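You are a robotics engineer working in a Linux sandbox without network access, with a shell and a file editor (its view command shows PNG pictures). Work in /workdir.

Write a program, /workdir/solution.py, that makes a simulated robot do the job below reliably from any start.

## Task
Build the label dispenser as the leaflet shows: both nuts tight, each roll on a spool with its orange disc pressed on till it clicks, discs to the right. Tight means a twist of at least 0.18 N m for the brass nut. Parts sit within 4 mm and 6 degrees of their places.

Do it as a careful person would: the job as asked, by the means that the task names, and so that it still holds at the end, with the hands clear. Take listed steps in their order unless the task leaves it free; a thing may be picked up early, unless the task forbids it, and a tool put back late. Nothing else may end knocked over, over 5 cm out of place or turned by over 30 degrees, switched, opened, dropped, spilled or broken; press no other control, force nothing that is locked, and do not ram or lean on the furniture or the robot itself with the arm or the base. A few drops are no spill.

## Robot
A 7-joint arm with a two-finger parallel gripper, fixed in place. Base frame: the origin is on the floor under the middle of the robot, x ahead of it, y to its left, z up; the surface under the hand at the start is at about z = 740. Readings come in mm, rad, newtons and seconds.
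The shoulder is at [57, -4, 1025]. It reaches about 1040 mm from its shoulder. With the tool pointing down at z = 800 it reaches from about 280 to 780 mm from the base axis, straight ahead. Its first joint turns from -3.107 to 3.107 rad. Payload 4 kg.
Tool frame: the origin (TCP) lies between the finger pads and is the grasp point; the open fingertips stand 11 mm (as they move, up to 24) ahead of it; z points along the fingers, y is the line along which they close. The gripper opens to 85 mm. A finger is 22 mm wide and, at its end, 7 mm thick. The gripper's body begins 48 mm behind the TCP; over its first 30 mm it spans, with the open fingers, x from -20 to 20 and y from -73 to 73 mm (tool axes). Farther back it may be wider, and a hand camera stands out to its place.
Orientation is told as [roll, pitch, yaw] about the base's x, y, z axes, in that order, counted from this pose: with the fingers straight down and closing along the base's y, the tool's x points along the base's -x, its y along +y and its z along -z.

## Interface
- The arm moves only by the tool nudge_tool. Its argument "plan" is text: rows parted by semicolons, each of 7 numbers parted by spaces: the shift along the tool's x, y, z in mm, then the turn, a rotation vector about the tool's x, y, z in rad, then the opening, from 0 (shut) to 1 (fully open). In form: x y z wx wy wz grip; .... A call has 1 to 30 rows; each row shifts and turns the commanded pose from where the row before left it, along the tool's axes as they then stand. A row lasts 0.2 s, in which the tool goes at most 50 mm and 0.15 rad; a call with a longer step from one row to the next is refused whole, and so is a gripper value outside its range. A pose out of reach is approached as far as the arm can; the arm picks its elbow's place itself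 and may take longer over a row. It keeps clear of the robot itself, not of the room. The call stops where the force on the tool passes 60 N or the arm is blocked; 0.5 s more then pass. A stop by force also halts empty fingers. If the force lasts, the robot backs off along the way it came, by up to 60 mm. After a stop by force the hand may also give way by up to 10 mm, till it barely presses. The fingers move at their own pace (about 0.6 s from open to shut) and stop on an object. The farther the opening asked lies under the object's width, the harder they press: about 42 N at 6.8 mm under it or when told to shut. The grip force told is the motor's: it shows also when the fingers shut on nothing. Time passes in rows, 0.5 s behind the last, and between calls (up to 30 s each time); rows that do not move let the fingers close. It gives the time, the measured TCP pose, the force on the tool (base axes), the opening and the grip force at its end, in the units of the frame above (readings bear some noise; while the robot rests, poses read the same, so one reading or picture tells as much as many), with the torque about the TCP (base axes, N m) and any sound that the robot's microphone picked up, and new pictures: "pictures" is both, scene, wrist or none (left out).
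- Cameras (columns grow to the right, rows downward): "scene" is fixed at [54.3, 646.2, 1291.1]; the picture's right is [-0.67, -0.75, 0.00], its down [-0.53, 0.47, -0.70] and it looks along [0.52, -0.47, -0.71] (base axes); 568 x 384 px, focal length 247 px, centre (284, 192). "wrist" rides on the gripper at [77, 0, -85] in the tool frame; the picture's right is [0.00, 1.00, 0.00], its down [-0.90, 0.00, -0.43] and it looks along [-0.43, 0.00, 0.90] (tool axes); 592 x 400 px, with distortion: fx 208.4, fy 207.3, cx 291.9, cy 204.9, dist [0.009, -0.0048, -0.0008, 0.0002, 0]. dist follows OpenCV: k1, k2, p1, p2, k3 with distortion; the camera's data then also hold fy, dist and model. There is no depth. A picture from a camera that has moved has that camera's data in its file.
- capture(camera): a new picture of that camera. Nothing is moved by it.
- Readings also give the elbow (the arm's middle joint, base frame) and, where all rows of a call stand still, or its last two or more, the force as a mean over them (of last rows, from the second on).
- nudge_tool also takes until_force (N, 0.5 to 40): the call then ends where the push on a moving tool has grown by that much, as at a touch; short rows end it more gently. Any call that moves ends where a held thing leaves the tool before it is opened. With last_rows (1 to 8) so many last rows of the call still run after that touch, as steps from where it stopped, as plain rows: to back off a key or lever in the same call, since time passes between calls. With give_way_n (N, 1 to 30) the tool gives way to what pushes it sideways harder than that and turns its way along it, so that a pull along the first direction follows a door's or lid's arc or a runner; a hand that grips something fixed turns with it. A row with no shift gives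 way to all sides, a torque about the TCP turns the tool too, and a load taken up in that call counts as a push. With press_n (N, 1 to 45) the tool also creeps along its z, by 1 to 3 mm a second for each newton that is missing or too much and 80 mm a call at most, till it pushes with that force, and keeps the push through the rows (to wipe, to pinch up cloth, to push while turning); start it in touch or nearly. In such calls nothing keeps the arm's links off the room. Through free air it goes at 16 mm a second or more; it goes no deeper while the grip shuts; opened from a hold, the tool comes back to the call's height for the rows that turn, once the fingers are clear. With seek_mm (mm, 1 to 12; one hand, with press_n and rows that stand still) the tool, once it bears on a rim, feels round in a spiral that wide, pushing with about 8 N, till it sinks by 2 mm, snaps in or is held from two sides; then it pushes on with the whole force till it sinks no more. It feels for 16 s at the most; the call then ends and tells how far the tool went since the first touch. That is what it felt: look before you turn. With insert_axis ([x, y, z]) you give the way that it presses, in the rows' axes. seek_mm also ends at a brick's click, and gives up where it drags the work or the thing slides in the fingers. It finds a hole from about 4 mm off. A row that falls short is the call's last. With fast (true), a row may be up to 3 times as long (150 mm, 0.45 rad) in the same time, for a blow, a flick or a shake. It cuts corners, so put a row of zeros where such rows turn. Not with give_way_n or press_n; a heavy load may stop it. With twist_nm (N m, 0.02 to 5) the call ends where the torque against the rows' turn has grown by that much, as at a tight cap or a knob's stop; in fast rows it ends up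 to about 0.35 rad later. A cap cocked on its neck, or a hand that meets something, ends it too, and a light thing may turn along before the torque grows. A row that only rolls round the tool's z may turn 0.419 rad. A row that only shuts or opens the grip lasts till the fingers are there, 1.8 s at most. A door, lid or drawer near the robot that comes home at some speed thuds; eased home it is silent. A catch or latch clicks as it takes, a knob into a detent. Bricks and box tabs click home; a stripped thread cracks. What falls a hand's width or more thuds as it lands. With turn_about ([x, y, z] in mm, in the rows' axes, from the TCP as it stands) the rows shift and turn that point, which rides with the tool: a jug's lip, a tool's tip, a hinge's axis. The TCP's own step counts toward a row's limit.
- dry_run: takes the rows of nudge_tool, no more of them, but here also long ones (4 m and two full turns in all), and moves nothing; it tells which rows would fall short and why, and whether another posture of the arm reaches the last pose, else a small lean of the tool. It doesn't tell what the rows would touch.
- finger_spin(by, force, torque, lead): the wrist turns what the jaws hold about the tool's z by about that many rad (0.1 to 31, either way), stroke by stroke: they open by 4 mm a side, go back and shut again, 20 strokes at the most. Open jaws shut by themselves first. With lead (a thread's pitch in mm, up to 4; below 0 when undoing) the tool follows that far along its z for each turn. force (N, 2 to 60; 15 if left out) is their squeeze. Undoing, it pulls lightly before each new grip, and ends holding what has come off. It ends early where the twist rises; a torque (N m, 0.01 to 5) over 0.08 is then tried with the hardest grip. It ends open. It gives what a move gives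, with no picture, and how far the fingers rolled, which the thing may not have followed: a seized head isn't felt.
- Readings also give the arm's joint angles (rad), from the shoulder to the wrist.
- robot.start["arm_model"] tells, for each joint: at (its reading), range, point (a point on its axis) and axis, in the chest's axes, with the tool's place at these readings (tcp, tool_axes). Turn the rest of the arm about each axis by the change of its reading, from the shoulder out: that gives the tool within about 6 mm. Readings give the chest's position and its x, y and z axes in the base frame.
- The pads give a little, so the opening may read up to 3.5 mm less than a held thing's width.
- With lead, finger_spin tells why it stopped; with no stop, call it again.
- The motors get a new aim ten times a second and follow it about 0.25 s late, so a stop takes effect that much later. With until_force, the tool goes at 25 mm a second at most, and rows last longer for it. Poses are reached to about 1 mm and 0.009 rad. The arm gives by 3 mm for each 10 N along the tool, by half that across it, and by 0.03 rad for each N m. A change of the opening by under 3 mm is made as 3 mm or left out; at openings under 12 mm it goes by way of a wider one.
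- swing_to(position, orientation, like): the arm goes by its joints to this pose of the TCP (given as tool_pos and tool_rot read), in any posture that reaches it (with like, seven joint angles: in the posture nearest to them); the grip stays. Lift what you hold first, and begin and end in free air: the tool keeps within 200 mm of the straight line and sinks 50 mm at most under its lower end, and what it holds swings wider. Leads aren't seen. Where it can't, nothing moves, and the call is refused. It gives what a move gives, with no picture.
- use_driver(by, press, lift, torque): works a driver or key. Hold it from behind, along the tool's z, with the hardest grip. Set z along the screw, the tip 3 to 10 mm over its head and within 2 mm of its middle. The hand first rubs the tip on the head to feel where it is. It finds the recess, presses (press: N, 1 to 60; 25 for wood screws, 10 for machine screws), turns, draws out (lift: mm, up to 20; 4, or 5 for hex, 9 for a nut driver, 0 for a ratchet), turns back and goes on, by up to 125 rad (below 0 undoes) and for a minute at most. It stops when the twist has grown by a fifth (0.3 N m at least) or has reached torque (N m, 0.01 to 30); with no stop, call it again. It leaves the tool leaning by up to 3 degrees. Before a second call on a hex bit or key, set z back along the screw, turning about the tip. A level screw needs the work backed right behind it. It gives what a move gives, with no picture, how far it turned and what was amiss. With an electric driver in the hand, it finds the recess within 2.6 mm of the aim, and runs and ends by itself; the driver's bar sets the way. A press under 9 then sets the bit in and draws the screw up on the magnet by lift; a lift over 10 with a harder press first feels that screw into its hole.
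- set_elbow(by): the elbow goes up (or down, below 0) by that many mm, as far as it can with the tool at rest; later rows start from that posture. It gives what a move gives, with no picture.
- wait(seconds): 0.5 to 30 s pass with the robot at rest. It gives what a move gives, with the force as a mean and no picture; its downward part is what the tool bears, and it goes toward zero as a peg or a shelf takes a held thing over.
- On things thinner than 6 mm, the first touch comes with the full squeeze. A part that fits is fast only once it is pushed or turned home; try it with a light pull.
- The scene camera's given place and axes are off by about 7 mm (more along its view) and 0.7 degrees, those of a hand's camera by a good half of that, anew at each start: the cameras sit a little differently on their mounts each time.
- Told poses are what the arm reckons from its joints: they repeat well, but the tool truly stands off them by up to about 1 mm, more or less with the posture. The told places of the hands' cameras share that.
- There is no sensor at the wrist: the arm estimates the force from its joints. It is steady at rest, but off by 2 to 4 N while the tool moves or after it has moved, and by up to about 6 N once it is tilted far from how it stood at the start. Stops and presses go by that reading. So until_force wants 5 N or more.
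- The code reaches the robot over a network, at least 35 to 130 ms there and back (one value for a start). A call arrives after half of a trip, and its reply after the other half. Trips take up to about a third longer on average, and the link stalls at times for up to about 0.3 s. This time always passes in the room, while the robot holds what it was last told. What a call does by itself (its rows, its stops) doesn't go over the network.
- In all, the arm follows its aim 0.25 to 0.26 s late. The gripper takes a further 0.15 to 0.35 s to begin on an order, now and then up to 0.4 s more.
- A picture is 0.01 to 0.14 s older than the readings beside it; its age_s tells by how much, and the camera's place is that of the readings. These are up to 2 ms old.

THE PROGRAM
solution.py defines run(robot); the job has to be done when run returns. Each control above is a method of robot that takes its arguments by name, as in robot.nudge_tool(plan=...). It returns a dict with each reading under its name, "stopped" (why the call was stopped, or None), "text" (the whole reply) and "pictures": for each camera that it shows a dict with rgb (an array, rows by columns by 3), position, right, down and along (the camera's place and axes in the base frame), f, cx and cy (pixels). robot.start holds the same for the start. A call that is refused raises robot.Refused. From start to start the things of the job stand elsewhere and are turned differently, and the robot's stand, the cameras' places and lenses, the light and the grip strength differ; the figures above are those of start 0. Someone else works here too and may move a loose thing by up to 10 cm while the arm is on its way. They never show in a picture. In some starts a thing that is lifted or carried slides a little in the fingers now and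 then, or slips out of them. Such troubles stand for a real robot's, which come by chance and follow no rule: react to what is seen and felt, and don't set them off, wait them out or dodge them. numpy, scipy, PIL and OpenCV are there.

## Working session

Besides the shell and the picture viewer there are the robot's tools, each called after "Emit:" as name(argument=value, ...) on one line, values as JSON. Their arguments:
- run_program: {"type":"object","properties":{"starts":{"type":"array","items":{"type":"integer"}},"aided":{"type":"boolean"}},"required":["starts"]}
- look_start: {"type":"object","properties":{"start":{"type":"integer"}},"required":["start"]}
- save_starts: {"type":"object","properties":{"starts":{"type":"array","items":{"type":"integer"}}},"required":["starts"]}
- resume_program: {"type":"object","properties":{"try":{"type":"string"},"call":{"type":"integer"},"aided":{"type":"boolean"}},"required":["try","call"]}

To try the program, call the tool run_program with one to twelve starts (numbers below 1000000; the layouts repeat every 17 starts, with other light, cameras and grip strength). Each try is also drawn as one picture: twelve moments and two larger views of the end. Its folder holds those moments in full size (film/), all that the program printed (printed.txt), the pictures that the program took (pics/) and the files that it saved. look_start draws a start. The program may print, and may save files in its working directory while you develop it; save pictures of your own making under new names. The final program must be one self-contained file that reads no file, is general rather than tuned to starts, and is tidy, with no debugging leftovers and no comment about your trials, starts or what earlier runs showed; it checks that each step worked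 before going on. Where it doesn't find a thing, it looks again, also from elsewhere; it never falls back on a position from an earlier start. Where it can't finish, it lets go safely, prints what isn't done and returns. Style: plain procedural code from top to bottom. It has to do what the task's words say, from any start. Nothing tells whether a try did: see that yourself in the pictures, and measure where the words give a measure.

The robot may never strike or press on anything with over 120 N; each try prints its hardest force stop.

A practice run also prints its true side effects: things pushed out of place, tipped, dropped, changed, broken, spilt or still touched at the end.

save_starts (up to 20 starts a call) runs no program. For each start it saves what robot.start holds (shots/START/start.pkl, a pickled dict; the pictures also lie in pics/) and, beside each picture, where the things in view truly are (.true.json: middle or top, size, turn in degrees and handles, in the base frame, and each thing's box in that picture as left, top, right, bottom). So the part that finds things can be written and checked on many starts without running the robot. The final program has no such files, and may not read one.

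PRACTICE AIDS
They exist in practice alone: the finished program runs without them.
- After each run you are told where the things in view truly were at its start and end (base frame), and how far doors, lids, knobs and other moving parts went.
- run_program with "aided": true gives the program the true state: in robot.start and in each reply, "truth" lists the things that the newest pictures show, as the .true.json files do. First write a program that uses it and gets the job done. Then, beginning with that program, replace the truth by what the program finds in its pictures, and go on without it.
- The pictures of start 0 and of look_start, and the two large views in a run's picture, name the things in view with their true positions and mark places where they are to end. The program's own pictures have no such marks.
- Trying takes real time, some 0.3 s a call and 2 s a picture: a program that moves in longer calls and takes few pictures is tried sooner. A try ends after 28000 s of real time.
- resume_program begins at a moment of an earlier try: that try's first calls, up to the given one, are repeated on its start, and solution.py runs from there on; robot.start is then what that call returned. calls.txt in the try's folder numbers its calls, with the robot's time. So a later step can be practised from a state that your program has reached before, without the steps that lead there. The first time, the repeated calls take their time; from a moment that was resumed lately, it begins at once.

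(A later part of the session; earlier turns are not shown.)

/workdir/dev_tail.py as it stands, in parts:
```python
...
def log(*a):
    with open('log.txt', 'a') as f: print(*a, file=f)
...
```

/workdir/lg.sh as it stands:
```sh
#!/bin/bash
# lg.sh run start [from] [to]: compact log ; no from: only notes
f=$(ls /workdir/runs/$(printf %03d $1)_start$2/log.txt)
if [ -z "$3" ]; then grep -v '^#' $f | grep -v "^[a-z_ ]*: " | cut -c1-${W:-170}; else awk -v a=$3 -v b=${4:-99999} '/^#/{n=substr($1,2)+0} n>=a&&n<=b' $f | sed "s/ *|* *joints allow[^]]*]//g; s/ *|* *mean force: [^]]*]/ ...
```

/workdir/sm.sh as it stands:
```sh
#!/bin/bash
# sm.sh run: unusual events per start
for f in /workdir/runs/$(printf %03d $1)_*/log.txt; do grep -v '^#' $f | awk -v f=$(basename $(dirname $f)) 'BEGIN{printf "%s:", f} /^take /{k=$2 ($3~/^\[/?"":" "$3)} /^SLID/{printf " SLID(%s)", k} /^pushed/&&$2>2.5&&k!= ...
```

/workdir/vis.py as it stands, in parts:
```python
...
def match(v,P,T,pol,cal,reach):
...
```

Emit:
run_program(starts=[134,922,914,955,880,956,953,976,957,923,893,895], aided=true)

```text
start 134: the program ran to its end; ended at 1294 s after 657 calls; force stops 0; side effects: none; picture: runs/032_start134/film.png
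truly, at the start (base frame, mm): dispenser base middle [507.0, 422.0, 763.0], turned -45.0 degrees; side plate middle [229.0, 654.0, 769.0], turned -46.0 degrees; side plate middle [301.0, 645.0, 769.0], turned -48.0 degrees; side plate middle [298.0, 573.0, 769.0], turned -40.0 degrees; side plate middle [356.0, 567.0, 769.0], turned -45.0 degrees; locking bar middle [409.0, 328.0, 746.0], turned -43.0 degrees; steel rod middle [328.0, 310.0, 757.0], turned 38.0 degrees; rubber rod middle [294.0, 283.0, 757.0], turned 38.0 degrees; spool middle [537.0, 160.0, 780.0], turned -45.0 degrees; red label roll middle [614.0, 61.0, 760.0], turned -39.0 degrees; spool middle [601.0, 223.0, 780.0], turned -45.0 degrees; yellow label roll middle [760.0, 202.0, 760.0], turned 144.0 degrees; spool middle [780.0, 376.0, 773.0], turned -42.0 degrees; blue label roll middle [678.0, 143.0, 760.0], turned -46.0 degrees; brass nut middle [98.0, 495.0, 747.0], turned -142.0 degrees; brass nut middle [152.0, 389.0, 747.0], turned 145.0 degrees
truly, at the end (base frame, mm): dispenser base middle [508.0, 421.0, 763.0], turned -45.0 degrees; side plate middle [433.0, 494.0, 777.0], turned -45.0 degrees; side plate middle [482.0, 445.0, 777.0], turned -45.0 degrees; side plate middle [532.0, 397.0, 777.0], turned -45.0 degrees; side plate middle [581.0, 348.0, 777.0], turned -45.0 degrees; locking bar middle [553.0, 466.0, 768.0], turned 135.0 degrees; steel rod middle [465.0, 377.0, 775.0], turned 45.0 degrees; rubber rod middle [483.0, 395.0, 775.0], turned 45.0 degrees; spool middle [462.0, 472.0, 794.0], turned 45.0 degrees; red label roll middle [463.0, 471.0, 793.0], turned 45.0 degrees; spool middle [512.0, 425.0, 794.0], turned -134.0 degrees; yellow label roll middle [512.0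, 424.0, 793.0], turned 46.0 degrees; spool middle [561.0, 376.0, 794.0], turned -135.0 degrees; blue label roll middle [562.0, 375.0, 793.0], turned 45.0 degrees; brass nut middle [650.0, 370.0, 781.0], turned 86.0 degrees; brass nut middle [455.0, 563.0, 781.0], turned 175.0 degrees
A nut holds 0.26 N m.
A nut holds 0.33 N m.
A nut holds 0.39 N m.
The dispenser is built.

start 922: the program ran to its end; ended at 1237 s after 665 calls; force stops 0; side effects: none; picture: runs/032_start922/film.png
truly, at the start (base frame, mm): dispenser base middle [473.0, 342.0, 763.0], turned -44.0 degrees; side plate middle [262.0, 626.0, 769.0], turned -47.0 degrees; side plate middle [285.0, 573.0, 769.0], turned -62.0 degrees; side plate middle [348.0, 561.0, 769.0], turned -45.0 degrees; side plate middle [352.0, 502.0, 769.0], turned -57.0 degrees; locking bar middle [366.0, 241.0, 746.0], turned -47.0 degrees; steel rod middle [331.0, 203.0, 757.0], turned 41.0 degrees; rubber rod middle [298.0, 174.0, 757.0], turned 41.0 degrees; spool middle [559.0, 67.0, 774.0], turned 39.0 degrees; red label roll middle [722.0, 18.0, 760.0], turned 155.0 degrees; spool middle [625.0, 131.0, 773.0], turned -67.0 degrees; yellow label roll middle [789.0, 193.0, 760.0], turned -159.0 degrees; spool middle [652.0, 236.0, 780.0], turned -44.0 degrees; blue label roll middle [602.0, -41.0, 760.0], turned -137.0 degrees; brass nut middle [95.0, 402.0, 747.0], turned 95.0 degrees; brass nut middle [170.0, 326.0, 747.0], turned -134.0 degrees
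truly, at the end (base frame, mm): dispenser base middle [474.0, 343.0, 763.0], turned -44.0 degrees; side plate middle [400.0, 415.0, 777.0], turned -44.0 degrees; side plate middle [450.0, 367.0, 777.0], turned -44.0 degrees; side plate middle [499.0, 319.0, 777.0], turned -44.0 degrees; side plate middle [548.0, 271.0, 777.0], turned -44.0 degrees; locking bar middle [520.0, 389.0, 768.0], turned 136.0 degrees; steel rod middle [431.0, 299.0, 775.0], turned 46.0 degrees; rubber rod middle [449.0, 318.0, 775.0], turned 46.0 degrees; spool middle [429.0, 394.0, 794.0], turned 46.0 degrees; red label roll middle [430.0, 393.0, 793.0], turned 46.0 degrees; spool middle [478.0, 346.0, 794.0], turned -134.0 degrees; yellow label roll middle [478.0, 345.0, 793.0], turned 46.0 degrees; spool middle [527.0, 297.0, 794.0], turned -135.0 degrees; blue label roll middle [528.0, 297.0, 793.0], turned 45.0 degrees; brass nut middle [616.0, 293.0, 781.0], turned 75.0 degrees; brass nut middle [420.0, 484.0, 781.0], turned -126.0 degrees
A nut holds 0.35 N m.
A nut holds 0.51 N m.
A nut holds 0.34 N m.
The dispenser is built.

start 914: the program ran to its end; ended at 1320 s after 681 calls; force stops 0; side effects: none; picture: runs/032_start914/film.png
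truly, at the start (base frame, mm): dispenser base middle [536.0, 460.0, 763.0], turned -44.0 degrees; side plate middle [275.0, 690.0, 769.0], turned -43.0 degrees; side plate middle [319.0, 672.0, 769.0], turned -35.0 degrees; side plate middle [361.0, 626.0, 769.0], turned -42.0 degrees; side plate middle [408.0, 605.0, 769.0], turned -53.0 degrees; locking bar middle [404.0, 422.0, 746.0], turned -45.0 degrees; steel rod middle [370.0, 331.0, 757.0], turned 51.0 degrees; rubber rod middle [342.0, 297.0, 757.0], turned 51.0 degrees; spool middle [570.0, 169.0, 780.0], turned -40.0 degrees; red label roll middle [729.0, 212.0, 760.0], turned 46.0 degrees; spool middle [628.0, 238.0, 780.0], turned -40.0 degrees; yellow label roll middle [819.0, 249.0, 760.0], turned -164.0 degrees; spool middle [808.0, 400.0, 773.0], turned 100.0 degrees; blue label roll middle [682.0, 121.0, 760.0], turned 28.0 degrees; brass nut middle [102.0, 517.0, 747.0], turned 135.0 degrees; brass nut middle [171.0, 437.0, 747.0], turned -3.0 degrees
truly, at the end (base frame, mm): dispenser base middle [536.0, 460.0, 763.0], turned -44.0 degrees; side plate middle [461.0, 532.0, 777.0], turned -44.0 degrees; side plate middle [511.0, 484.0, 777.0], turned -43.0 degrees; side plate middle [561.0, 436.0, 777.0], turned -43.0 degrees; side plate middle [611.0, 389.0, 777.0], turned -43.0 degrees; locking bar middle [579.0, 507.0, 768.0], turned -44.0 degrees; steel rod middle [495.0, 415.0, 775.0], turned 46.0 degrees; rubber rod middle [512.0, 434.0, 775.0], turned 46.0 degrees; spool middle [490.0, 511.0, 794.0], turned -133.0 degrees; red label roll middle [490.0, 511.0, 793.0], turned 46.0 degrees; spool middle [540.0, 463.0, 794.0], turned -134.0 degrees; yellow label roll middle [540.0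, 462.0, 793.0], turned -134.0 degrees; spool middle [590.0, 415.0, 794.0], turned 46.0 degrees; blue label roll middle [590.0, 415.0, 793.0], turned 46.0 degrees; brass nut middle [679.0, 412.0, 781.0], turned 9.0 degrees; brass nut middle [481.0, 601.0, 781.0], turned -32.0 degrees
A nut holds 0.29 N m.
A nut holds 0.19 N m.
A nut holds 0.27 N m.
The dispenser is built.

start 955: the program ran to its end; ended at 1234 s after 679 calls; force stops 0; side effects: none; picture: runs/032_start955/film.png
truly, at the start (base frame, mm): dispenser base middle [445.0, 470.0, 763.0], turned -43.0 degrees; side plate middle [227.0, 711.0, 769.0], turned -39.0 degrees; side plate middle [240.0, 657.0, 769.0], turned -47.0 degrees; side plate middle [307.0, 644.0, 769.0], turned -44.0 degrees; side plate middle [317.0, 603.0, 769.0], turned -47.0 degrees; locking bar middle [358.0, 389.0, 746.0], turned -44.0 degrees; steel rod middle [320.0, 297.0, 757.0], turned 53.0 degrees; rubber rod middle [293.0, 262.0, 757.0], turned 53.0 degrees; spool middle [480.0, 203.0, 780.0], turned -47.0 degrees; red label roll middle [628.0, 145.0, 760.0], turned 76.0 degrees; spool middle [546.0, 264.0, 780.0], turned -47.0 degrees; yellow label roll middle [752.0, 173.0, 760.0], turned -76.0 degrees; spool middle [660.0, 299.0, 774.0], turned 91.0 degrees; blue label roll middle [523.0, 77.0, 760.0], turned -66.0 degrees; brass nut middle [68.0, 553.0, 747.0], turned -122.0 degrees; brass nut middle [141.0, 384.0, 747.0], turned -173.0 degrees
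truly, at the end (base frame, mm): dispenser base middle [445.0, 470.0, 763.0], turned -43.0 degrees; side plate middle [370.0, 541.0, 777.0], turned -43.0 degrees; side plate middle [420.0, 494.0, 777.0], turned -43.0 degrees; side plate middle [471.0, 446.0, 777.0], turned -43.0 degrees; side plate middle [521.0, 399.0, 777.0], turned -43.0 degrees; locking bar middle [489.0, 516.0, 768.0], turned -43.0 degrees; steel rod middle [403.0, 426.0, 775.0], turned 47.0 degrees; rubber rod middle [421.0, 444.0, 775.0], turned 47.0 degrees; spool middle [399.0, 520.0, 794.0], turned 47.0 degrees; red label roll middle [400.0, 519.0, 793.0], turned 47.0 degrees; spool middle [450.0, 473.0, 794.0], turned -133.0 degrees; yellow label roll middle [450.0, 472.0, 793.0], turned -133.0 degrees; spool middle [500.0, 425.0, 794.0], turned 47.0 degrees; blue label roll middle [500.0, 425.0, 793.0], turned 47.0 degrees; brass nut middle [589.0, 423.0, 781.0], turned -177.0 degrees; brass nut middle [389.0, 610.0, 781.0], turned -163.0 degrees
A nut holds 0.35 N m.
A nut holds 0.34 N m.
A nut holds 0.33 N m.
The dispenser is built.

start 880: the program ran to its end; ended at 1306 s after 668 calls; force stops 0; side effects: none; picture: runs/032_start880/film.png
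truly, at the start (base frame, mm): dispenser base middle [536.0, 460.0, 763.0], turned -44.0 degrees; side plate middle [275.0, 690.0, 769.0], turned -43.0 degrees; side plate middle [319.0, 672.0, 769.0], turned -35.0 degrees; side plate middle [361.0, 626.0, 769.0], turned -42.0 degrees; side plate middle [408.0, 605.0, 769.0], turned -53.0 degrees; locking bar middle [404.0, 422.0, 746.0], turned -45.0 degrees; steel rod middle [370.0, 331.0, 757.0], turned 51.0 degrees; rubber rod middle [342.0, 297.0, 757.0], turned 51.0 degrees; spool middle [570.0, 169.0, 780.0], turned -40.0 degrees; red label roll middle [729.0, 212.0, 760.0], turned 46.0 degrees; spool middle [628.0, 238.0, 780.0], turned -40.0 degrees; yellow label roll middle [819.0, 249.0, 760.0], turned -164.0 degrees; spool middle [808.0, 400.0, 773.0], turned 100.0 degrees; blue label roll middle [682.0, 121.0, 760.0], turned 28.0 degrees; brass nut middle [102.0, 517.0, 747.0], turned 135.0 degrees; brass nut middle [171.0, 437.0, 747.0], turned -3.0 degrees
truly, at the end (base frame, mm): dispenser base middle [536.0, 460.0, 763.0], turned -43.0 degrees; side plate middle [460.0, 531.0, 777.0], turned -43.0 degrees; side plate middle [511.0, 484.0, 777.0], turned -44.0 degrees; side plate middle [561.0, 436.0, 777.0], turned -43.0 degrees; side plate middle [611.0, 389.0, 777.0], turned -43.0 degrees; locking bar middle [579.0, 507.0, 768.0], turned -43.0 degrees; steel rod middle [493.0, 416.0, 775.0], turned 47.0 degrees; rubber rod middle [511.0, 435.0, 775.0], turned 46.0 degrees; spool middle [490.0, 511.0, 794.0], turned -134.0 degrees; red label roll middle [491.0, 510.0, 793.0], turned 46.0 degrees; spool middle [540.0, 462.0, 794.0], turned -133.0 degrees; yellow label roll middle [541.0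, 462.0, 793.0], turned -133.0 degrees; spool middle [589.0, 415.0, 794.0], turned 46.0 degrees; blue label roll middle [589.0, 415.0, 793.0], turned 47.0 degrees; brass nut middle [679.0, 412.0, 781.0], turned 9.0 degrees; brass nut middle [480.0, 601.0, 781.0], turned -25.0 degrees
A nut holds 0.32 N m.
A nut holds 0.27 N m.
A nut holds 0.29 N m.
The dispenser is built.

start 956: the program ran to its end; ended at 1350 s after 715 calls; force stops 0; side effects: none; picture: runs/032_start956/film.png
truly, at the start (base frame, mm): dispenser base middle [473.0, 342.0, 763.0], turned -44.0 degrees; side plate middle [262.0, 626.0, 769.0], turned -47.0 degrees; side plate middle [285.0, 573.0, 769.0], turned -62.0 degrees; side plate middle [348.0, 561.0, 769.0], turned -45.0 degrees; side plate middle [352.0, 502.0, 769.0], turned -57.0 degrees; locking bar middle [366.0, 241.0, 746.0], turned -47.0 degrees; steel rod middle [331.0, 203.0, 757.0], turned 41.0 degrees; rubber rod middle [298.0, 174.0, 757.0], turned 41.0 degrees; spool middle [559.0, 67.0, 774.0], turned 39.0 degrees; red label roll middle [722.0, 18.0, 760.0], turned 155.0 degrees; spool middle [625.0, 131.0, 773.0], turned -67.0 degrees; yellow label roll middle [789.0, 193.0, 760.0], turned -159.0 degrees; spool middle [652.0, 236.0, 780.0], turned -44.0 degrees; blue label roll middle [602.0, -41.0, 760.0], turned -137.0 degrees; brass nut middle [95.0, 402.0, 747.0], turned 95.0 degrees; brass nut middle [170.0, 326.0, 747.0], turned -134.0 degrees
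truly, at the end (base frame, mm): dispenser base middle [474.0, 343.0, 763.0], turned -44.0 degrees; side plate middle [400.0, 416.0, 777.0], turned -44.0 degrees; side plate middle [449.0, 368.0, 777.0], turned -44.0 degrees; side plate middle [498.0, 319.0, 777.0], turned -44.0 degrees; side plate middle [548.0, 271.0, 777.0], turned -44.0 degrees; locking bar middle [519.0, 389.0, 768.0], turned -44.0 degrees; steel rod middle [431.0, 300.0, 775.0], turned 46.0 degrees; rubber rod middle [449.0, 319.0, 775.0], turned 46.0 degrees; spool middle [428.0, 394.0, 794.0], turned 46.0 degrees; red label roll middle [429.0, 393.0, 793.0], turned 46.0 degrees; spool middle [478.0, 346.0, 794.0], turned -134.0 degrees; yellow label roll middle [479.0, 346.0, 793.0], turned 46.0 degrees; spool middle [526.0, 298.0, 794.0], turned -134.0 degrees; blue label roll middle [527.0, 297.0, 793.0], turned 45.0 degrees; brass nut middle [616.0, 293.0, 781.0], turned -12.0 degrees; brass nut middle [420.0, 484.0, 781.0], turned -126.0 degrees
Trying again: the nut is no longer under the fingers.
A nut holds 0.29 N m.
A nut holds 0.35 N m.
A nut holds 0.28 N m.
The dispenser is built.

start 953: the program ran to its end; ended at 1334 s after 709 calls; force stops 0; side effects: none; picture: runs/032_start953/film.png
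truly, at the start (base frame, mm): dispenser base middle [517.0, 366.0, 763.0], turned -46.0 degrees; side plate middle [317.0, 651.0, 769.0], turned -45.0 degrees; side plate middle [327.0, 613.0, 769.0], turned -46.0 degrees; side plate middle [385.0, 601.0, 769.0], turned -49.0 degrees; side plate middle [432.0, 557.0, 769.0], turned -46.0 degrees; locking bar middle [424.0, 290.0, 746.0], turned -44.0 degrees; steel rod middle [379.0, 256.0, 757.0], turned 53.0 degrees; rubber rod middle [353.0, 221.0, 757.0], turned 53.0 degrees; spool middle [577.0, 125.0, 780.0], turned -48.0 degrees; red label roll middle [739.0, 89.0, 760.0], turned -30.0 degrees; spool middle [644.0, 186.0, 780.0], turned -48.0 degrees; yellow label roll middle [851.0, 211.0, 760.0], turned 51.0 degrees; spool middle [710.0, 247.0, 780.0], turned -48.0 degrees; blue label roll middle [668.0, 8.0, 760.0], turned 160.0 degrees; brass nut middle [114.0, 479.0, 747.0], turned 139.0 degrees; brass nut middle [205.0, 343.0, 747.0], turned -55.0 degrees
truly, at the end (base frame, mm): dispenser base middle [518.0, 366.0, 763.0], turned -46.0 degrees; side plate middle [445.0, 440.0, 777.0], turned -46.0 degrees; side plate middle [494.0, 391.0, 777.0], turned -46.0 degrees; side plate middle [541.0, 342.0, 777.0], turned -46.0 degrees; side plate middle [590.0, 292.0, 777.0], turned -46.0 degrees; locking bar middle [564.0, 411.0, 768.0], turned 134.0 degrees; steel rod middle [475.0, 323.0, 775.0], turned 44.0 degrees; rubber rod middle [493.0, 341.0, 775.0], turned 44.0 degrees; spool middle [473.0, 418.0, 794.0], turned -135.0 degrees; red label roll middle [474.0, 418.0, 793.0], turned 45.0 degrees; spool middle [522.0, 369.0, 794.0], turned -136.0 degrees; yellow label roll middle [523.0,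 369.0, 793.0], turned 44.0 degrees; spool middle [570.0, 320.0, 794.0], turned -136.0 degrees; blue label roll middle [570.0, 319.0, 793.0], turned 44.0 degrees; brass nut middle [659.0, 312.0, 781.0], turned 31.0 degrees; brass nut middle [468.0, 509.0, 781.0], turned -63.0 degrees
Trying again: the bar slipped out of the fingers.
Trying again: the nut slipped out of the fingers.
A nut holds 0.27 N m.
A nut holds 0.29 N m.
A nut holds 0.27 N m.
The dispenser is built.

start 976: the program ran to its end; ended at 1558 s after 804 calls; force stops 0; side effects: none; picture: runs/032_start976/film.png
truly, at the start (base frame, mm): dispenser base middle [550.0, 1.0, 763.0], turned -88.0 degrees; side plate middle [524.0, 338.0, 769.0], turned -89.0 degrees; side plate middle [524.0, 292.0, 769.0], turned -99.0 degrees; side plate middle [529.0, 250.0, 769.0], turned -90.0 degrees; side plate middle [537.0, 201.0, 769.0], turned -83.0 degrees; locking bar middle [403.0, 10.0, 746.0], turned -91.0 degrees; steel rod middle [330.0, 27.0, 757.0], turned -6.0 degrees; rubber rod middle [287.0, 31.0, 757.0], turned -6.0 degrees; spool middle [437.0, -214.0, 780.0], turned -87.0 degrees; red label roll middle [448.0, -327.0, 760.0], turned 163.0 degrees; spool middle [527.0, -210.0, 780.0], turned -87.0 degrees; yellow label roll middle [721.0, -183.0, 760.0], turned -94.0 degrees; spool middle [596.0, -321.0, 773.0], turned 168.0 degrees; blue label roll middle [325.0, -360.0, 760.0], turned 103.0 degrees; brass nut middle [318.0, 294.0, 747.0], turned 121.0 degrees; brass nut middle [282.0, 234.0, 747.0], turned 131.0 degrees
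truly, at the end (base frame, mm): dispenser base middle [541.0, -3.0, 763.0], turned -92.0 degrees; side plate middle [544.0, 100.0, 777.0], turned -91.0 degrees; side plate middle [542.0, 31.0, 777.0], turned -92.0 degrees; side plate middle [540.0, -38.0, 777.0], turned -92.0 degrees; side plate middle [538.0, -106.0, 777.0], turned -92.0 degrees; locking bar middle [605.0, -6.0, 768.0], turned 88.0 degrees; steel rod middle [480.0, -3.0, 775.0], turned 178.0 degrees; rubber rod middle [506.0, -3.0, 775.0], turned -2.0 degrees; red label roll middle [548.0, 64.0, 793.0], turned 178.0 degrees; spool middle [546.0, -5.0, 794.0], turned 178.0 degrees; yellow label roll middle [546.0, -6.0, 793.0], turned 178.0 degrees; spool middle [544.0, -73.0, 794.0], turned -2.0 degrees; blue label roll middle [544.0, -74.0, 793.0], turned -2.0 degrees; brass nut middle [602.0, -142.0, 781.0], turned 96.0 degrees; clip disc middle [543.0, -91.0, 794.0], turned -2.0 degrees; clip disc middle [545.0, -22.0, 794.0], turned -2.0 degrees
Trying again: the plate slipped out of the fingers.
Trying again: the nut does not go in.
A nut holds 0.34 N m.
A nut holds 0.35 N m.
A nut holds 0.27 N m.
The dispenser is built.

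start 957: the program ran to its end; ended at 1632 s after 815 calls; force stops 0; side effects: none; picture: runs/032_start957/film.png
truly, at the start (base frame, mm): dispenser base middle [522.0, 472.0, 763.0], turned -39.0 degrees; side plate middle [299.0, 698.0, 769.0], turned -48.0 degrees; side plate middle [343.0, 678.0, 769.0], turned -43.0 degrees; side plate middle [361.0, 633.0, 769.0], turned -47.0 degrees; side plate middle [388.0, 603.0, 769.0], turned -47.0 degrees; locking bar middle [403.0, 373.0, 746.0], turned -41.0 degrees; steel rod middle [361.0, 337.0, 757.0], turned 49.0 degrees; rubber rod middle [332.0, 304.0, 757.0], turned 49.0 degrees; spool middle [602.0, 218.0, 780.0], turned -41.0 degrees; red label roll middle [762.0, 188.0, 760.0], turned -57.0 degrees; spool middle [660.0, 286.0, 780.0], turned -41.0 degrees; yellow label roll middle [856.0, 358.0, 760.0], turned -43.0 degrees; spool middle [719.0, 354.0, 780.0], turned -41.0 degrees; blue label roll middle [725.0, 112.0, 760.0], turned 35.0 degrees; brass nut middle [158.0, 539.0, 747.0], turned 132.0 degrees; brass nut middle [187.0, 435.0, 747.0], turned -46.0 degrees
truly, at the end (base frame, mm): dispenser base middle [522.0, 472.0, 763.0], turned -39.0 degrees; side plate middle [441.0, 537.0, 777.0], turned -39.0 degrees; side plate middle [495.0, 493.0, 777.0], turned -39.0 degrees; side plate middle [549.0, 451.0, 777.0], turned -39.0 degrees; side plate middle [603.0, 407.0, 777.0], turned -39.0 degrees; locking bar middle [562.0, 523.0, 768.0], turned -39.0 degrees; steel rod middle [483.0, 425.0, 775.0], turned 51.0 degrees; rubber rod middle [500.0, 445.0, 775.0], turned 51.0 degrees; spool middle [473.0, 518.0, 794.0], turned -129.0 degrees; red label roll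 middle [474.0, 518.0, 793.0], turned -129.0 degrees; spool middle [526.0, 476.0, 794.0], turned -129.0 degrees; yellow label roll middle [527.0, 475.0, 793.0], turned -129.0 degrees; spool middle [580.0, 432.0, 794.0], turned -129.0 degrees; blue label roll middle [581.0, 432.0, 793.0], turned 51.0 degrees; brass nut middle [456.0, 608.0, 781.0], turned 56.0 degrees; brass nut middle [669.0, 435.0, 781.0], turned -162.0 degrees
Trying again: the plate slipped out of the fingers.
A nut holds 0.29 N m.
A nut holds 0.31 N m.
A nut holds 0.25 N m.
Trying again: the red roll slipped out of the fingers.
Trying again: the holder is not where it was.
The dispenser is built.

start 923: the program ran to its end; ended at 1400 s after 719 calls; force stops 0; side effects: none; picture: runs/032_start923/film.png
truly, at the start (base frame, mm): dispenser base middle [522.0, 472.0, 763.0], turned -39.0 degrees; side plate middle [299.0, 698.0, 769.0], turned -48.0 degrees; side plate middle [343.0, 678.0, 769.0], turned -43.0 degrees; side plate middle [361.0, 633.0, 769.0], turned -47.0 degrees; side plate middle [388.0, 603.0, 769.0], turned -47.0 degrees; locking bar middle [403.0, 373.0, 746.0], turned -41.0 degrees; steel rod middle [361.0, 337.0, 757.0], turned 49.0 degrees; rubber rod middle [332.0, 304.0, 757.0], turned 49.0 degrees; spool middle [602.0, 218.0, 780.0], turned -41.0 degrees; red label roll middle [762.0, 188.0, 760.0], turned -57.0 degrees; spool middle [660.0, 286.0, 780.0], turned -41.0 degrees; yellow label roll middle [856.0, 358.0, 760.0], turned -43.0 degrees; spool middle [719.0, 354.0, 780.0], turned -41.0 degrees; blue label roll middle [725.0, 112.0, 760.0], turned 35.0 degrees; brass nut middle [158.0, 539.0, 747.0], turned 132.0 degrees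; brass nut middle [187.0, 435.0, 747.0], turned -46.0 degrees
truly, at the end (base frame, mm): dispenser base middle [522.0, 472.0, 763.0], turned -39.0 degrees; side plate middle [443.0, 538.0, 777.0], turned -39.0 degrees; side plate middle [496.0, 493.0, 777.0], turned -39.0 degrees; side plate middle [549.0, 450.0, 777.0], turned -39.0 degrees; side plate middle [603.0, 407.0, 777.0], turned -39.0 degrees; locking bar middle [562.0, 522.0, 768.0], turned -40.0 degrees; steel rod middle [485.0, 424.0, 775.0], turned 51.0 degrees; rubber rod middle [501.0, 445.0, 775.0], turned 51.0 degrees; spool middle [474.0, 519.0, 794.0], turned -130.0 degrees; red label roll middle [474.0, 518.0, 793.0], turned -129.0 degrees; spool middle [527.0, 475.0, 794.0], turned -129.0 degrees; yellow label roll middle [528.0, 475.0, 793.0], turned -129.0 degrees; spool middle [580.0, 431.0, 794.0], turned -129.0 degrees; blue label roll middle [581.0, 431.0, 793.0], turned 51.0 degrees; brass nut middle [457.0, 609.0, 781.0], turned 37.0 degrees; brass nut middle [669.0, 434.0, 781.0], turned 174.0 degrees
Trying again: the nut is no longer under the fingers.
A nut holds 0.38 N m.
A nut holds 0.43 N m.
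A nut holds 0.47 N m.
The dispenser is built.

start 893: the program ran to its end; ended at 1536 s after 762 calls; force stops 0; side effects: none; picture: runs/032_start893/film.png
truly, at the start (base frame, mm): dispenser base middle [520.0, 49.0, 763.0], turned -92.0 degrees; side plate middle [534.0, 400.0, 769.0], turned -90.0 degrees; side plate middle [673.0, 337.0, 769.0], turned -96.0 degrees; side plate middle [538.0, 287.0, 769.0], turned -92.0 degrees; side plate middle [566.0, 241.0, 769.0], turned -94.0 degrees; locking bar middle [658.0, -20.0, 746.0], turned 89.0 degrees; steel rod middle [373.0, 117.0, 757.0], turned 4.0 degrees; rubber rod middle [329.0, 114.0, 757.0], turned 4.0 degrees; spool middle [390.0, -162.0, 780.0], turned -88.0 degrees; red label roll middle [525.0, -253.0, 760.0], turned -29.0 degrees; spool middle [480.0, -160.0, 780.0], turned -88.0 degrees; yellow label roll middle [689.0, -272.0, 760.0], turned 96.0 degrees; spool middle [570.0, -157.0, 780.0], turned -88.0 degrees; blue label roll middle [428.0, -251.0, 760.0], turned -20.0 degrees; brass nut middle [304.0, 403.0, 747.0], turned -58.0 degrees; brass nut middle [266.0, 173.0, 747.0], turned -73.0 degrees
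truly, at the end (base frame, mm): dispenser base middle [520.0, 49.0, 763.0], turned -92.0 degrees; side plate middle [521.0, 83.0, 777.0], turned -92.0 degrees; side plate middle [525.0, 152.0, 777.0], turned -92.0 degrees; side plate middle [518.0, 14.0, 777.0], turned -92.0 degrees; side plate middle [517.0, -54.0, 777.0], turned -92.0 degrees; locking bar middle [584.0, 46.0, 768.0], turned -92.0 degrees; steel rod middle [459.0, 51.0, 775.0], turned -2.0 degrees; rubber rod middle [485.0, 51.0, 775.0], turned 178.0 degrees; red label roll middle [529.0, 116.0, 793.0], turned -3.0 degrees; spool middle [525.0, 48.0, 794.0], turned 178.0 degrees; yellow label roll middle [525.0, 47.0, 793.0], turned -2.0 degrees; spool middle [523.0, -20.0, 794.0], turned 178.0 degrees; blue label roll middle [523.0, -21.0, 793.0], turned 178.0 degrees; brass nut middle [578.0, -91.0, 781.0], turned -175.0 degrees; brass nut middle [590.0, 183.0, 781.0], turned -92.0 degrees; clip disc middle [522.0, -38.0, 794.0], turned -2.0 degrees
Trying again: the plate is not where it was.
A nut holds 0.31 N m.
A nut holds 0.25 N m.
A nut holds 0.33 N m.
Trying again: the blue roll is not where it was.
The dispenser is built.

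start 895: the program ran to its end; ended at 1653 s after 779 calls; force stops 0; side effects: none; picture: runs/032_start895/film.png
truly, at the start (base frame, mm): dispenser base middle [562.0, 438.0, 763.0], turned -43.0 degrees; side plate middle [350.0, 694.0, 769.0], turned -37.0 degrees; side plate middle [383.0, 653.0, 769.0], turned -46.0 degrees; side plate middle [377.0, 585.0, 769.0], turned -50.0 degrees; side plate middle [429.0, 575.0, 769.0], turned -43.0 degrees; locking bar middle [474.0, 317.0, 746.0], turned -43.0 degrees; steel rod middle [423.0, 281.0, 757.0], turned 37.0 degrees; rubber rod middle [388.0, 254.0, 757.0], turned 37.0 degrees; spool middle [623.0, 169.0, 780.0], turned -43.0 degrees; red label roll middle [784.0, 129.0, 760.0], turned 25.0 degrees; spool middle [685.0, 234.0, 780.0], turned -43.0 degrees; yellow label roll middle [817.0, 223.0, 760.0], turned -145.0 degrees; spool middle [747.0, 299.0, 780.0], turned -43.0 degrees; blue label roll middle [752.0, 31.0, 760.0], turned 130.0 degrees; brass nut middle [154.0, 488.0, 747.0], turned 89.0 degrees; brass nut middle [256.0, 378.0, 747.0], turned 22.0 degrees
truly, at the end (base frame, mm): dispenser base middle [562.0, 438.0, 763.0], turned -43.0 degrees; side plate middle [487.0, 510.0, 777.0], turned -43.0 degrees; side plate middle [537.0, 463.0, 777.0], turned -43.0 degrees; side plate middle [588.0, 416.0, 777.0], turned -43.0 degrees; side plate middle [638.0, 368.0, 777.0], turned -43.0 degrees; locking bar middle [606.0, 484.0, 768.0], turned -43.0 degrees; steel rod middle [520.0, 394.0, 775.0], turned 47.0 degrees; rubber rod middle [539.0, 413.0, 775.0], turned 47.0 degrees; spool middle [517.0, 489.0, 794.0], turned 47.0 degrees; red label roll middle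 [518.0, 489.0, 793.0], turned 47.0 degrees; spool middle [567.0, 442.0, 794.0], turned -133.0 degrees; yellow label roll middle [568.0, 442.0, 793.0], turned 53.0 degrees; spool middle [617.0, 395.0, 794.0], turned -134.0 degrees; blue label roll middle [618.0, 395.0, 793.0], turned 46.0 degrees; brass nut middle [706.0, 392.0, 781.0], turned -33.0 degrees; brass nut middle [506.0, 579.0, 781.0], turned 47.0 degrees
A nut holds 0.26 N m.
A nut holds 0.27 N m.
A nut holds 0.29 N m.
Trying again: the yellow roll slipped out of the fingers.
The dispenser is built.
```

```bash
cd /workdir && ./sm.sh 32 | sed 's/ h0\.[0-9]*//g; s/located(disc[^)]*)//g'; ./lg.sh 32 976 | grep -v "^stroke\|^twists\|^found" | sed -n 1,200p | awk '/take nut/{p=1} p' | head -60 | cut -c1-150
```

```text
032_start134: located(spool 0.68 [779.62 loose)  
032_start880: located(spool 0.69 [806.85 loose)  p40
032_start893: pushed(plate 8.67) sought(plate 0.27) pushed(plate 4.89) sought(plate -0.21) located(plate 0.6 [673.98 loose) [TROUBLE the plate is not where it was] located(plate 0.58 [673.92 loose) sought(nut -0.89) pushed(disc 11.8) sought(disc -1.1) pushed(disc 19.1) sought(disc -0.7)  located(blue roll 0.83 loose) [TROUBLE the blue roll is not where it was] located(blue roll 0.83 loose)
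032_start895: pushed(plate 8.05) sought(plate -0.75) sought(bar -0.8)  [TROUBLE the yellow roll slipped out of the fingers] UNSEEN(spool   spool) located(yellow roll 0.81 loose) pushed(disc 17.7) sought(disc -1.5)   p40
032_start914: located(spool 0.6 [807.82 loose)  pushed(yellow roll 3.02)  
032_start922: located(spool 0.67 [558.68 loose) located(spool 0.64 [624.58 loose)  SLID(disc)
032_start923: pushed(plate 4.03) sought(plate -0.37) pushed(plate 6.74) sought(plate -0.76) sought(bar 0.4) located(nut 0.81 [457.66 on) [TROUBLE the nut is no longer under the fingers] located(nut 0.7 [139.87 loose) sought(nut -0.68)  pushed(disc 20.1) sought(disc -0.2) p40 pushed(disc 20.37) sought(disc -0.43) p40
032_start953: pushed(plate 8.18) sought(plate -0.42) [TROUBLE the bar slipped out of the fingers] located(bar 0.88 [423.1 loose) pushed(nut 2.6) sought(nut -0.4) [TROUBLE the nut slipped out of the fingers] located(nut 0.7 [147.61 loose)  p40
032_start955: sought(bar -0.57) located(spool 0.61 [660.79 loose) located(spool 0.73 [613.22 on) 
032_start956: pushed(plate 4.79) sought(plate -0.31) [TROUBLE the nut is no longer under the fingers] located(nut 0.67 [157.77 loose) sought(nut -1.1) located(spool 0.61 [559.47 loose) located(spool 0.6 [625.57 loose)   pushed(disc 20.3) sought(disc -0.9)
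032_start957: [TROUBLE the plate slipped out of the fingers] located(plate 0.67 [374.75 loose) located(plate 0.74 [332.08 loose) sought(nut -0.28) sought(nut -0.67) pushed(rubber rod 8.29) sought(rubber rod 0.19) located(rubber rod 0.62 on) [TROUBLE the red roll slipped out of the fingers] located(red roll 0.86 loose)  p40 SLID(disc) [TROUBLE the holder is not where it was]  p40
032_start976: [TROUBLE the plate slipped out of the fingers] located(plate 0.63 [538.43 loose) located(plate 0.59 [509.32 loose) located(plate 0.75 [509.31 loose) pushed(nut 7.1) sought(nut 2.7) pushed(nut 6.7) sought(nut 2.4) pushed(nut 6.2) sought(nut 2.1) [TROUBLE the nut does not go in] located(nut 0.67 [279.48 loose) located(nut 0.8 [ on) located(spool 0.57 [ loose)  pushed(disc 15.89) sought(disc -4.71)
take nut [317.75 293.16 740.     0.  ] cost 1.5 w 29.4 tilt 0
again nut [-0.11  0.16  0.    0.  ] 0.55
again nut [ 0.49 -0.09  0.    0.  ] 0.62
width 29.6
   in hand nut [ 0.18 -0.41  0.  ] 0.6 | [ 0.54 -0.46 -0.58] 1.6 0.67 px 0.2
follow base [-0.2  -0.31  0.   -0.19] 0.63
seated -0.8
follow base [0.18 0.42 0.   0.08] 0.64
confirm nut [-0.11  0.07 -0.22] 0.69 | [ 0.41  1.04 -0.67] [ 4.19 -1.66  1.51] 0.68
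follow base [ 0.16 -0.45  0.    0.11] 0.54
take nut [281.46 233.67 740.     0.  ] cost 1.0 w 29.4 tilt 0
again nut [ 0.57 -0.93  0.    0.  ] 0.65
again nut [-0.32  0.7   0.    0.  ] 0.59
width 29.2
   in hand nut [ 3.35 -0.4  -0.  ] 0.64 | [ 1.8  -0.37  2.09] 2.8 0.74 px 1.0
follow base [0.49 0.09 0.   0.06] 0.68
seated 7.1
pushed 7.1
sought 2.7 [2.59 0.54]
   in hand nut [-0.2  -0.19 -0.  ] 0.57 | [-2.88  0.06  3.71] 1.4 0.79 px 0.9
follow base [-2.98 -1.26  0.   -1.16] 0.68
seated 6.8
pushed 6.7
sought 2.4 [2.57 0.73]
   in hand nut [-0.16 -0.06 -0.  ] 0.55 | [-1.17  0.07  1.49] 2.4 0.69 px 0.7
follow base [-2.84 -1.16  0.   -1.14] 0.7
seated 6.6
pushed 6.2
sought 2.1 [3.2 0.6]
TROUBLE the nut does not go in
put back 0.5
again base [-3.05 -0.49  0.   -1.18] 0.64
again holder [ 0.31 -0.01  0.    0.01] 0.81
  check nut 0.63 [-1.93 -0.64  0.    0.  ] True
locate nut 0.67 [-2.2  -0.08 -2.81] 4
located nut 0.67 [279.48 234.02 747.08] 0 4 loose
TRUTH [(609, 132, 782, 156, 0), (279, 235, 747, 127, 0)]
DONE the side plates
DONE the locking bar
take nut [279.44 234.02 740.     0.04] cost 1.0 w 29.4 tilt 0
again nut [-0.48 -0.05  0.    0.  ] 0.62
again nut [-0.16  0.08  0.    0.  ] 0.65
width 28.8
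   in hand nut [ 0.26 -0.31  0.  ] 0.75 | [ 1.81 -0.46 -1.99] 1.5 0.75 px 0.6
follow base [-0.13 -0.53  0.   -0.11] 0.71
seated -0.9
follow base [-0.11 -0.06  0.    0.03] 0.71
confirm nut [-0.42  0.73  0.31] 0.59 | [-0.24  4.19  4.72] [ 7.31 -0.81  2.99] 0.72
locate nut 0.71 [-1.01  0.36 -0.64] 2
   snug 0.7
located nut 0.8 [ 600.46 -142.23  788.9 ] -92 0 on
TRUTH [(609, 132, 782, 156, 0), (601, -142, 789, 133, 0)]
follow base [ 0.4   0.14  0.   -0.09] 0.59
holding 0.36
holding 0.34
follow base [-0.66 -0.14  0.    0.13] 0.46
holding 0.37
holding 0.35
follow base [ 0.99 -0.62  0.   -0.12] 0.56
holding 0.27
```

```bash
cd /workdir && cat > t50.py <<'EOF'
import glob,re,numpy as np
np.set_printoptions(suppress=True,precision=2,linewidth=200)
rows={}
for f in sorted(glob.glob('runs/0[23][0-9]_*/log.txt')):
    L=[l for l in open(f) if not l.startswith('#')]
    first=False
    for i,l in enumerate(L):
        if l.startswith('take '): first=True
        m=re.match(r'\s+in hand ([a-z ]+) \[(.*?)\] ([\d.]+) \| \[(.*?)\] (\S+) ([\d.]+) px (\S+)',l)
        if m and first:
            first=False
            nxt=[]
            for k in L[i+1:i+7]:
                if re.match('seated|pushed|sought|SLID',k): nxt.append(k.strip())
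                elif not k.startswith('follow base') and not k.startswith('follow holder'): break
            rows.setdefault(m[1].split()[-1],[]).append((f[5:-8],np.array(m[2].split(),float),float(m[3]),np.array(m[4].split(),float),float(m[6]),m[7],nxt))
for k,R in rows.items():
    A=np.array([r[1] for r in R]); print(k,len(R),'x pct',np.percentile(A[:,0],[0,2,16,50,84,98,100]))
for k in ('nut','disc','bar'):
    for r in sorted(rows[k],key=lambda r:-r[1][0])[:7]: print(k,*r)
EOF
python t50.py
```

```text
Traceback (most recent call last):
  File "/workdir/t50.py", line 18, in <module>
    A=np.array([r[1] for r in R]); print(k,len(R),'x pct',np.percentile(A[:,0],[0,2,16,50,84,98,100]))
ValueError: setting an array element with a sequence. The requested array has an inhomogeneous shape after 1 dimensions. The detected shape was (253,) + inhomogeneous part.
```

```bash
cd /workdir && sed -i "s/np.array(m\[2\].split(),float)/np.array(m[2].split(),float)[:3]/; s/runs\/0\[23\]\[0-9\]_/runs\/0[23][0-9]_/" t50.py && python t50.py | cut -c1-220
```

```text
Traceback (most recent call last):
  File "/workdir/t50.py", line 18, in <module>
    A=np.array([r[1] for r in R]); print(k,len(R),'x pct',np.percentile(A[:,0],[0,2,16,50,84,98,100]))
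ValueError: setting an array element with a sequence. The requested array has an inhomogeneous shape after 1 dimensions. The detected shape was (253,) + inhomogeneous part.
```

```bash
cd /workdir && sed -i "s/if m and first:/if m and first and len(m[2].split())==3:/" t50.py && python t50.py | cut -c1-220
```

```text
plate 235 x pct [-1.7  -1.44 -0.71  0.02  0.8   1.36  1.9 ]
bar 60 x pct [-1.2  -0.99 -0.07  0.32  0.64  1.19  1.34]
nut 119 x pct [-1.7  -1.26 -0.46  0.12  0.66  1.45  3.35]
rod 118 x pct [-2.52 -1.11 -0.54  0.01  0.61  1.06  1.11]
roll 175 x pct [-3.24 -0.95 -0.41  0.28  0.98  1.58  1.99]
disc 176 x pct [-3.46 -2.26 -0.57  0.17  0.84  1.41  1.98]
unit 176 x pct [-2.82 -2.33 -1.81 -1.35 -0.78  0.12  0.88]
spool 41 x pct [-2.34 -2.04 -0.74 -0.03  0.65  0.98  1.06]
nut 032_start976 [ 3.35 -0.4  -0.  ] 0.64 [ 1.8  -0.37  2.09] 0.74 1.0 ['seated 7.1', 'pushed 7.1', 'sought 2.7 [2.59 0.54]']
nut 021_start43 [1.77 0.44 0.  ] 0.74 [1.31 0.42 0.55] 0.76 0.2 ['seated 3.2', 'pushed -0.1']
nut 032_start880 [1.63 0.27 0.  ] 0.65 [1.32 0.23 0.56] 0.65 0.3 ['seated 0.2']
nut 032_start922 [ 1.14 -0.61  0.  ] 0.57 [ 1.17 -0.61 -0.02] 0.6 0.1 ['seated -0.2']
nut 022_start43 [ 1.13  0.2  -0.  ] 0.77 [ 2.53  0.25 -1.78] 0.75 0.7 ['seated 0.1']
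nut 024_start113 [ 1.08 -0.54 -0.  ] 0.69 [ 0.82 -0.52  0.3 ] 0.66 0.4 ['seated -0.37']
nut 021_start41 [0.99 0.17 0.  ] 0.7 [ 2.21  0.21 -1.54] 0.71 0.4 ['seated -0.1']
disc 021_start43 [1.98 0.47 0.  ] 0.56 [ 2.2   0.54 -0.34] 0.59 0.3 ['seated 0.41']
disc 032_start880 [ 1.88  0.23 -0.  ] 0.78 [ 2.39  0.26 -0.86] 0.81 0.2 ['seated -0.49']
disc 021_start35 [ 1.64 -0.33  0.  ] 0.44 [-1.62 -0.22  2.47] 0.65 3.5 ['SLID', 'seated -2.06']
disc 021_start46 [ 1.47 -0.15 -0.  ] 0.36 [-2.22 -0.55  1.89] 0.69 4.5 ['SLID', 'seated 20.53', 'pushed 20.33', 'sought -2.07 [-2.07 -1.36]']
disc 021_start46 [ 1.34 -0.11  0.  ] 0.4 [-2.3  -0.48  1.91] 0.66 4.4 ['SLID', 'seated 18.61', 'pushed 6.91']
disc 022_start43 [1.33 0.29 0.  ] 0.89 [ 1.93  0.28 -0.9 ] 0.9 0.3 ['seated -0.1']
disc 032_start914 [ 1.32 -0.18  0.  ] 0.84 [ 0.97 -0.2   0.52] 0.84 0.4 ['seated 0.0']
bar 025_start130 [ 1.34  0.   -0.  ] 0.92 [ 0.96 -0.03  0.49] 0.92 0.1 ['seated 0.82']
bar 022_start43 [1.2  0.24 0.  ] 0.84 [3.11 0.27 0.36] 0.78 0.1 ['seated 5.11', 'pushed 5.11']
bar 024_start113 [ 1.12 -0.5  -0.  ] 0.9 [ 0.54 -0.44  1.9 ] 0.9 0.2 ['seated 0.77']
bar 021_start41 [0.97 0.22 0.  ] 0.88 [0.17 0.19 0.24] 0.89 0.1 ['seated 5.02', 'pushed 4.82']
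bar 032_start976 [ 0.93 -0.34  0.  ] 0.9 [-0.51 -0.17  3.64] 0.88 0.3 ['seated 1.22']
bar 021_start42 [ 0.86 -0.56  0.  ] 0.88 [-0.29 -0.61  0.91] 0.88 0.2 ['seated 4.5', 'pushed 4.5']
bar 024_start126 [ 0.76 -0.14 -0.  ] 0.89 [ 1.83 -0.15 -0.39] 0.91 0.2 ['seated 10.45', 'pushed 10.45', 'sought 0.15 [0.15 2.47]']
```

```bash
cd /workdir && cat >> t50.py <<'EOF'
print()
for k,R in rows.items():
    for r in R:
        if r[4]>1.15*r[2] and r[5]!='None' and float(r[5])<=1.8 and len(r[3])==3 and r[3][2]>1.5: print(k,*r)
EOF
python t50.py | sed -n '/^$/,$p' | cut -c1-200; ./lg.sh 32 895 | grep -A32 "yellow roll slipped" | cut -c1-150
```

```text
nut 032_start976 [ 3.35 -0.4  -0.  ] 0.64 [ 1.8  -0.37  2.09] 0.74 1.0 ['seated 7.1', 'pushed 7.1', 'sought 2.7 [2.59 0.54]']
rod 021_start41 [-2.12 -0.   -0.  ] 0.44 [-0.32 -0.39  7.42] 0.51 0.9 ['seated 3.79', 'pushed -0.21']
rod 021_start42 [ 0.53 -0.61  0.  ] 0.44 [ 5.38 -0.84  6.96] 0.56 1.4 ['seated 0.33']
rod 022_start63 [ 0.37 -0.36 -0.  ] 0.49 [ 0.17 -0.74  1.83] 0.57 0.4 ['seated 0.33']
rod 024_start115 [-0.76  0.21 -0.  ] 0.49 [0.24 0.26 1.87] 0.57 0.5 ['seated 0.2']
rod 024_start118 [ 0.2   0.18 -0.  ] 0.63 [-1.65  0.21  3.9 ] 0.74 0.3 ['seated 0.19']
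rod 025_start136 [ 0.19  0.14 -0.  ] 0.64 [-1.47 -0.3   6.54] 0.75 0.4 ['seated 0.42']
rod 032_start955 [-0.38 -0.23  0.  ] 0.62 [-0.53 -0.54  3.42] 0.72 0.3 ['seated 0.08']
disc 021_start38 [0.44 0.29 0.  ] 0.56 [-1.44  0.36  1.77] 0.68 1.6 ['seated -0.2']
disc 021_start48 [-1.28 -0.28  0.  ] 0.49 [-4.44 -0.22  3.89] 0.67 1.5 ['seated 0.4']
unit 021_start35 [-0.68  0.02  2.76] 0.6 [-0.39 -0.05  2.27] 0.71 1.3 ['seated -1.13']
unit 021_start40 [-1.39 -0.3   2.74] 0.6 [-1.23 -0.37  2.64] 0.7 0.8 ['seated -1.1']
unit 025_start139 [-1.26 -0.69  2.18] 0.63 [-1.31 -0.72  2.13] 0.73 0.1 ['seated -1.55']
TROUBLE the yellow roll slipped out of the fingers
again base [-0.54 -0.52  0.   -0.07] 0.48
again holder [ 0.1  -0.04  0.   -0.39] 0.76
  check yellow roll 0.02 [3.08 0.07 0.   0.  ] True
  check spool 0.04 [-2.49  0.46  7.89  0.2 ] True
  check steel rod 0.29 [-0.57  0.1   0.   -0.54] False
  check red unit 0.21 [1.58 0.44 0.   0.22] False
locate spool 0.07 [-0.62 -1.81  4.9 ] 3
   snug 0.07
   hint 0.35 [620.34 381.28 799.1 ] 102
   hint 0.32 [611.44 380.82 784.17] 89
   hint 0.28 [631.83 371.23 817.6 ] 105
   hint 0.41 [309.49 218.39 774.73] 90
   hint 0.31 [570.5  427.96 796.26] 87
   hint 0.24 [640.36 445.56 781.  ] 95
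   hint 0.46 [239.98 262.24 778.53] 14
   hint 0.37 [233.92 692.49 765.92] 97
   hint 0.37 [235.98 252.34 772.96] 90
UNSEEN spool
locate yellow roll 0.0 [1.72 7.39 3.01] 7
   hint 0.82 [685.77 235.4  778.81] 0
   hint 0.82 [685.77 235.4  778.83] 0
   hint 0.82 [685.77 235.4  778.82] 0
located yellow roll 0.81 [685.84 235.41 778.85] 0 0 loose
TRUTH [(518, 489, 793, 47, 90), (686, 235, 779, -138, 0), (752, 31, 760, 130, 0)]
DONE the side plates
DONE the locking bar
DONE the nuts
DONE the rods
DONE the red roll
take disc [320.26 459.58 740.     0.  ] cost 2.7 w 57.0 tilt 0
again disc [ 0.14 -0.76  0.    0.  ] 0.77
again disc [-0.4   0.22  0.    0.  ] 0.73
```

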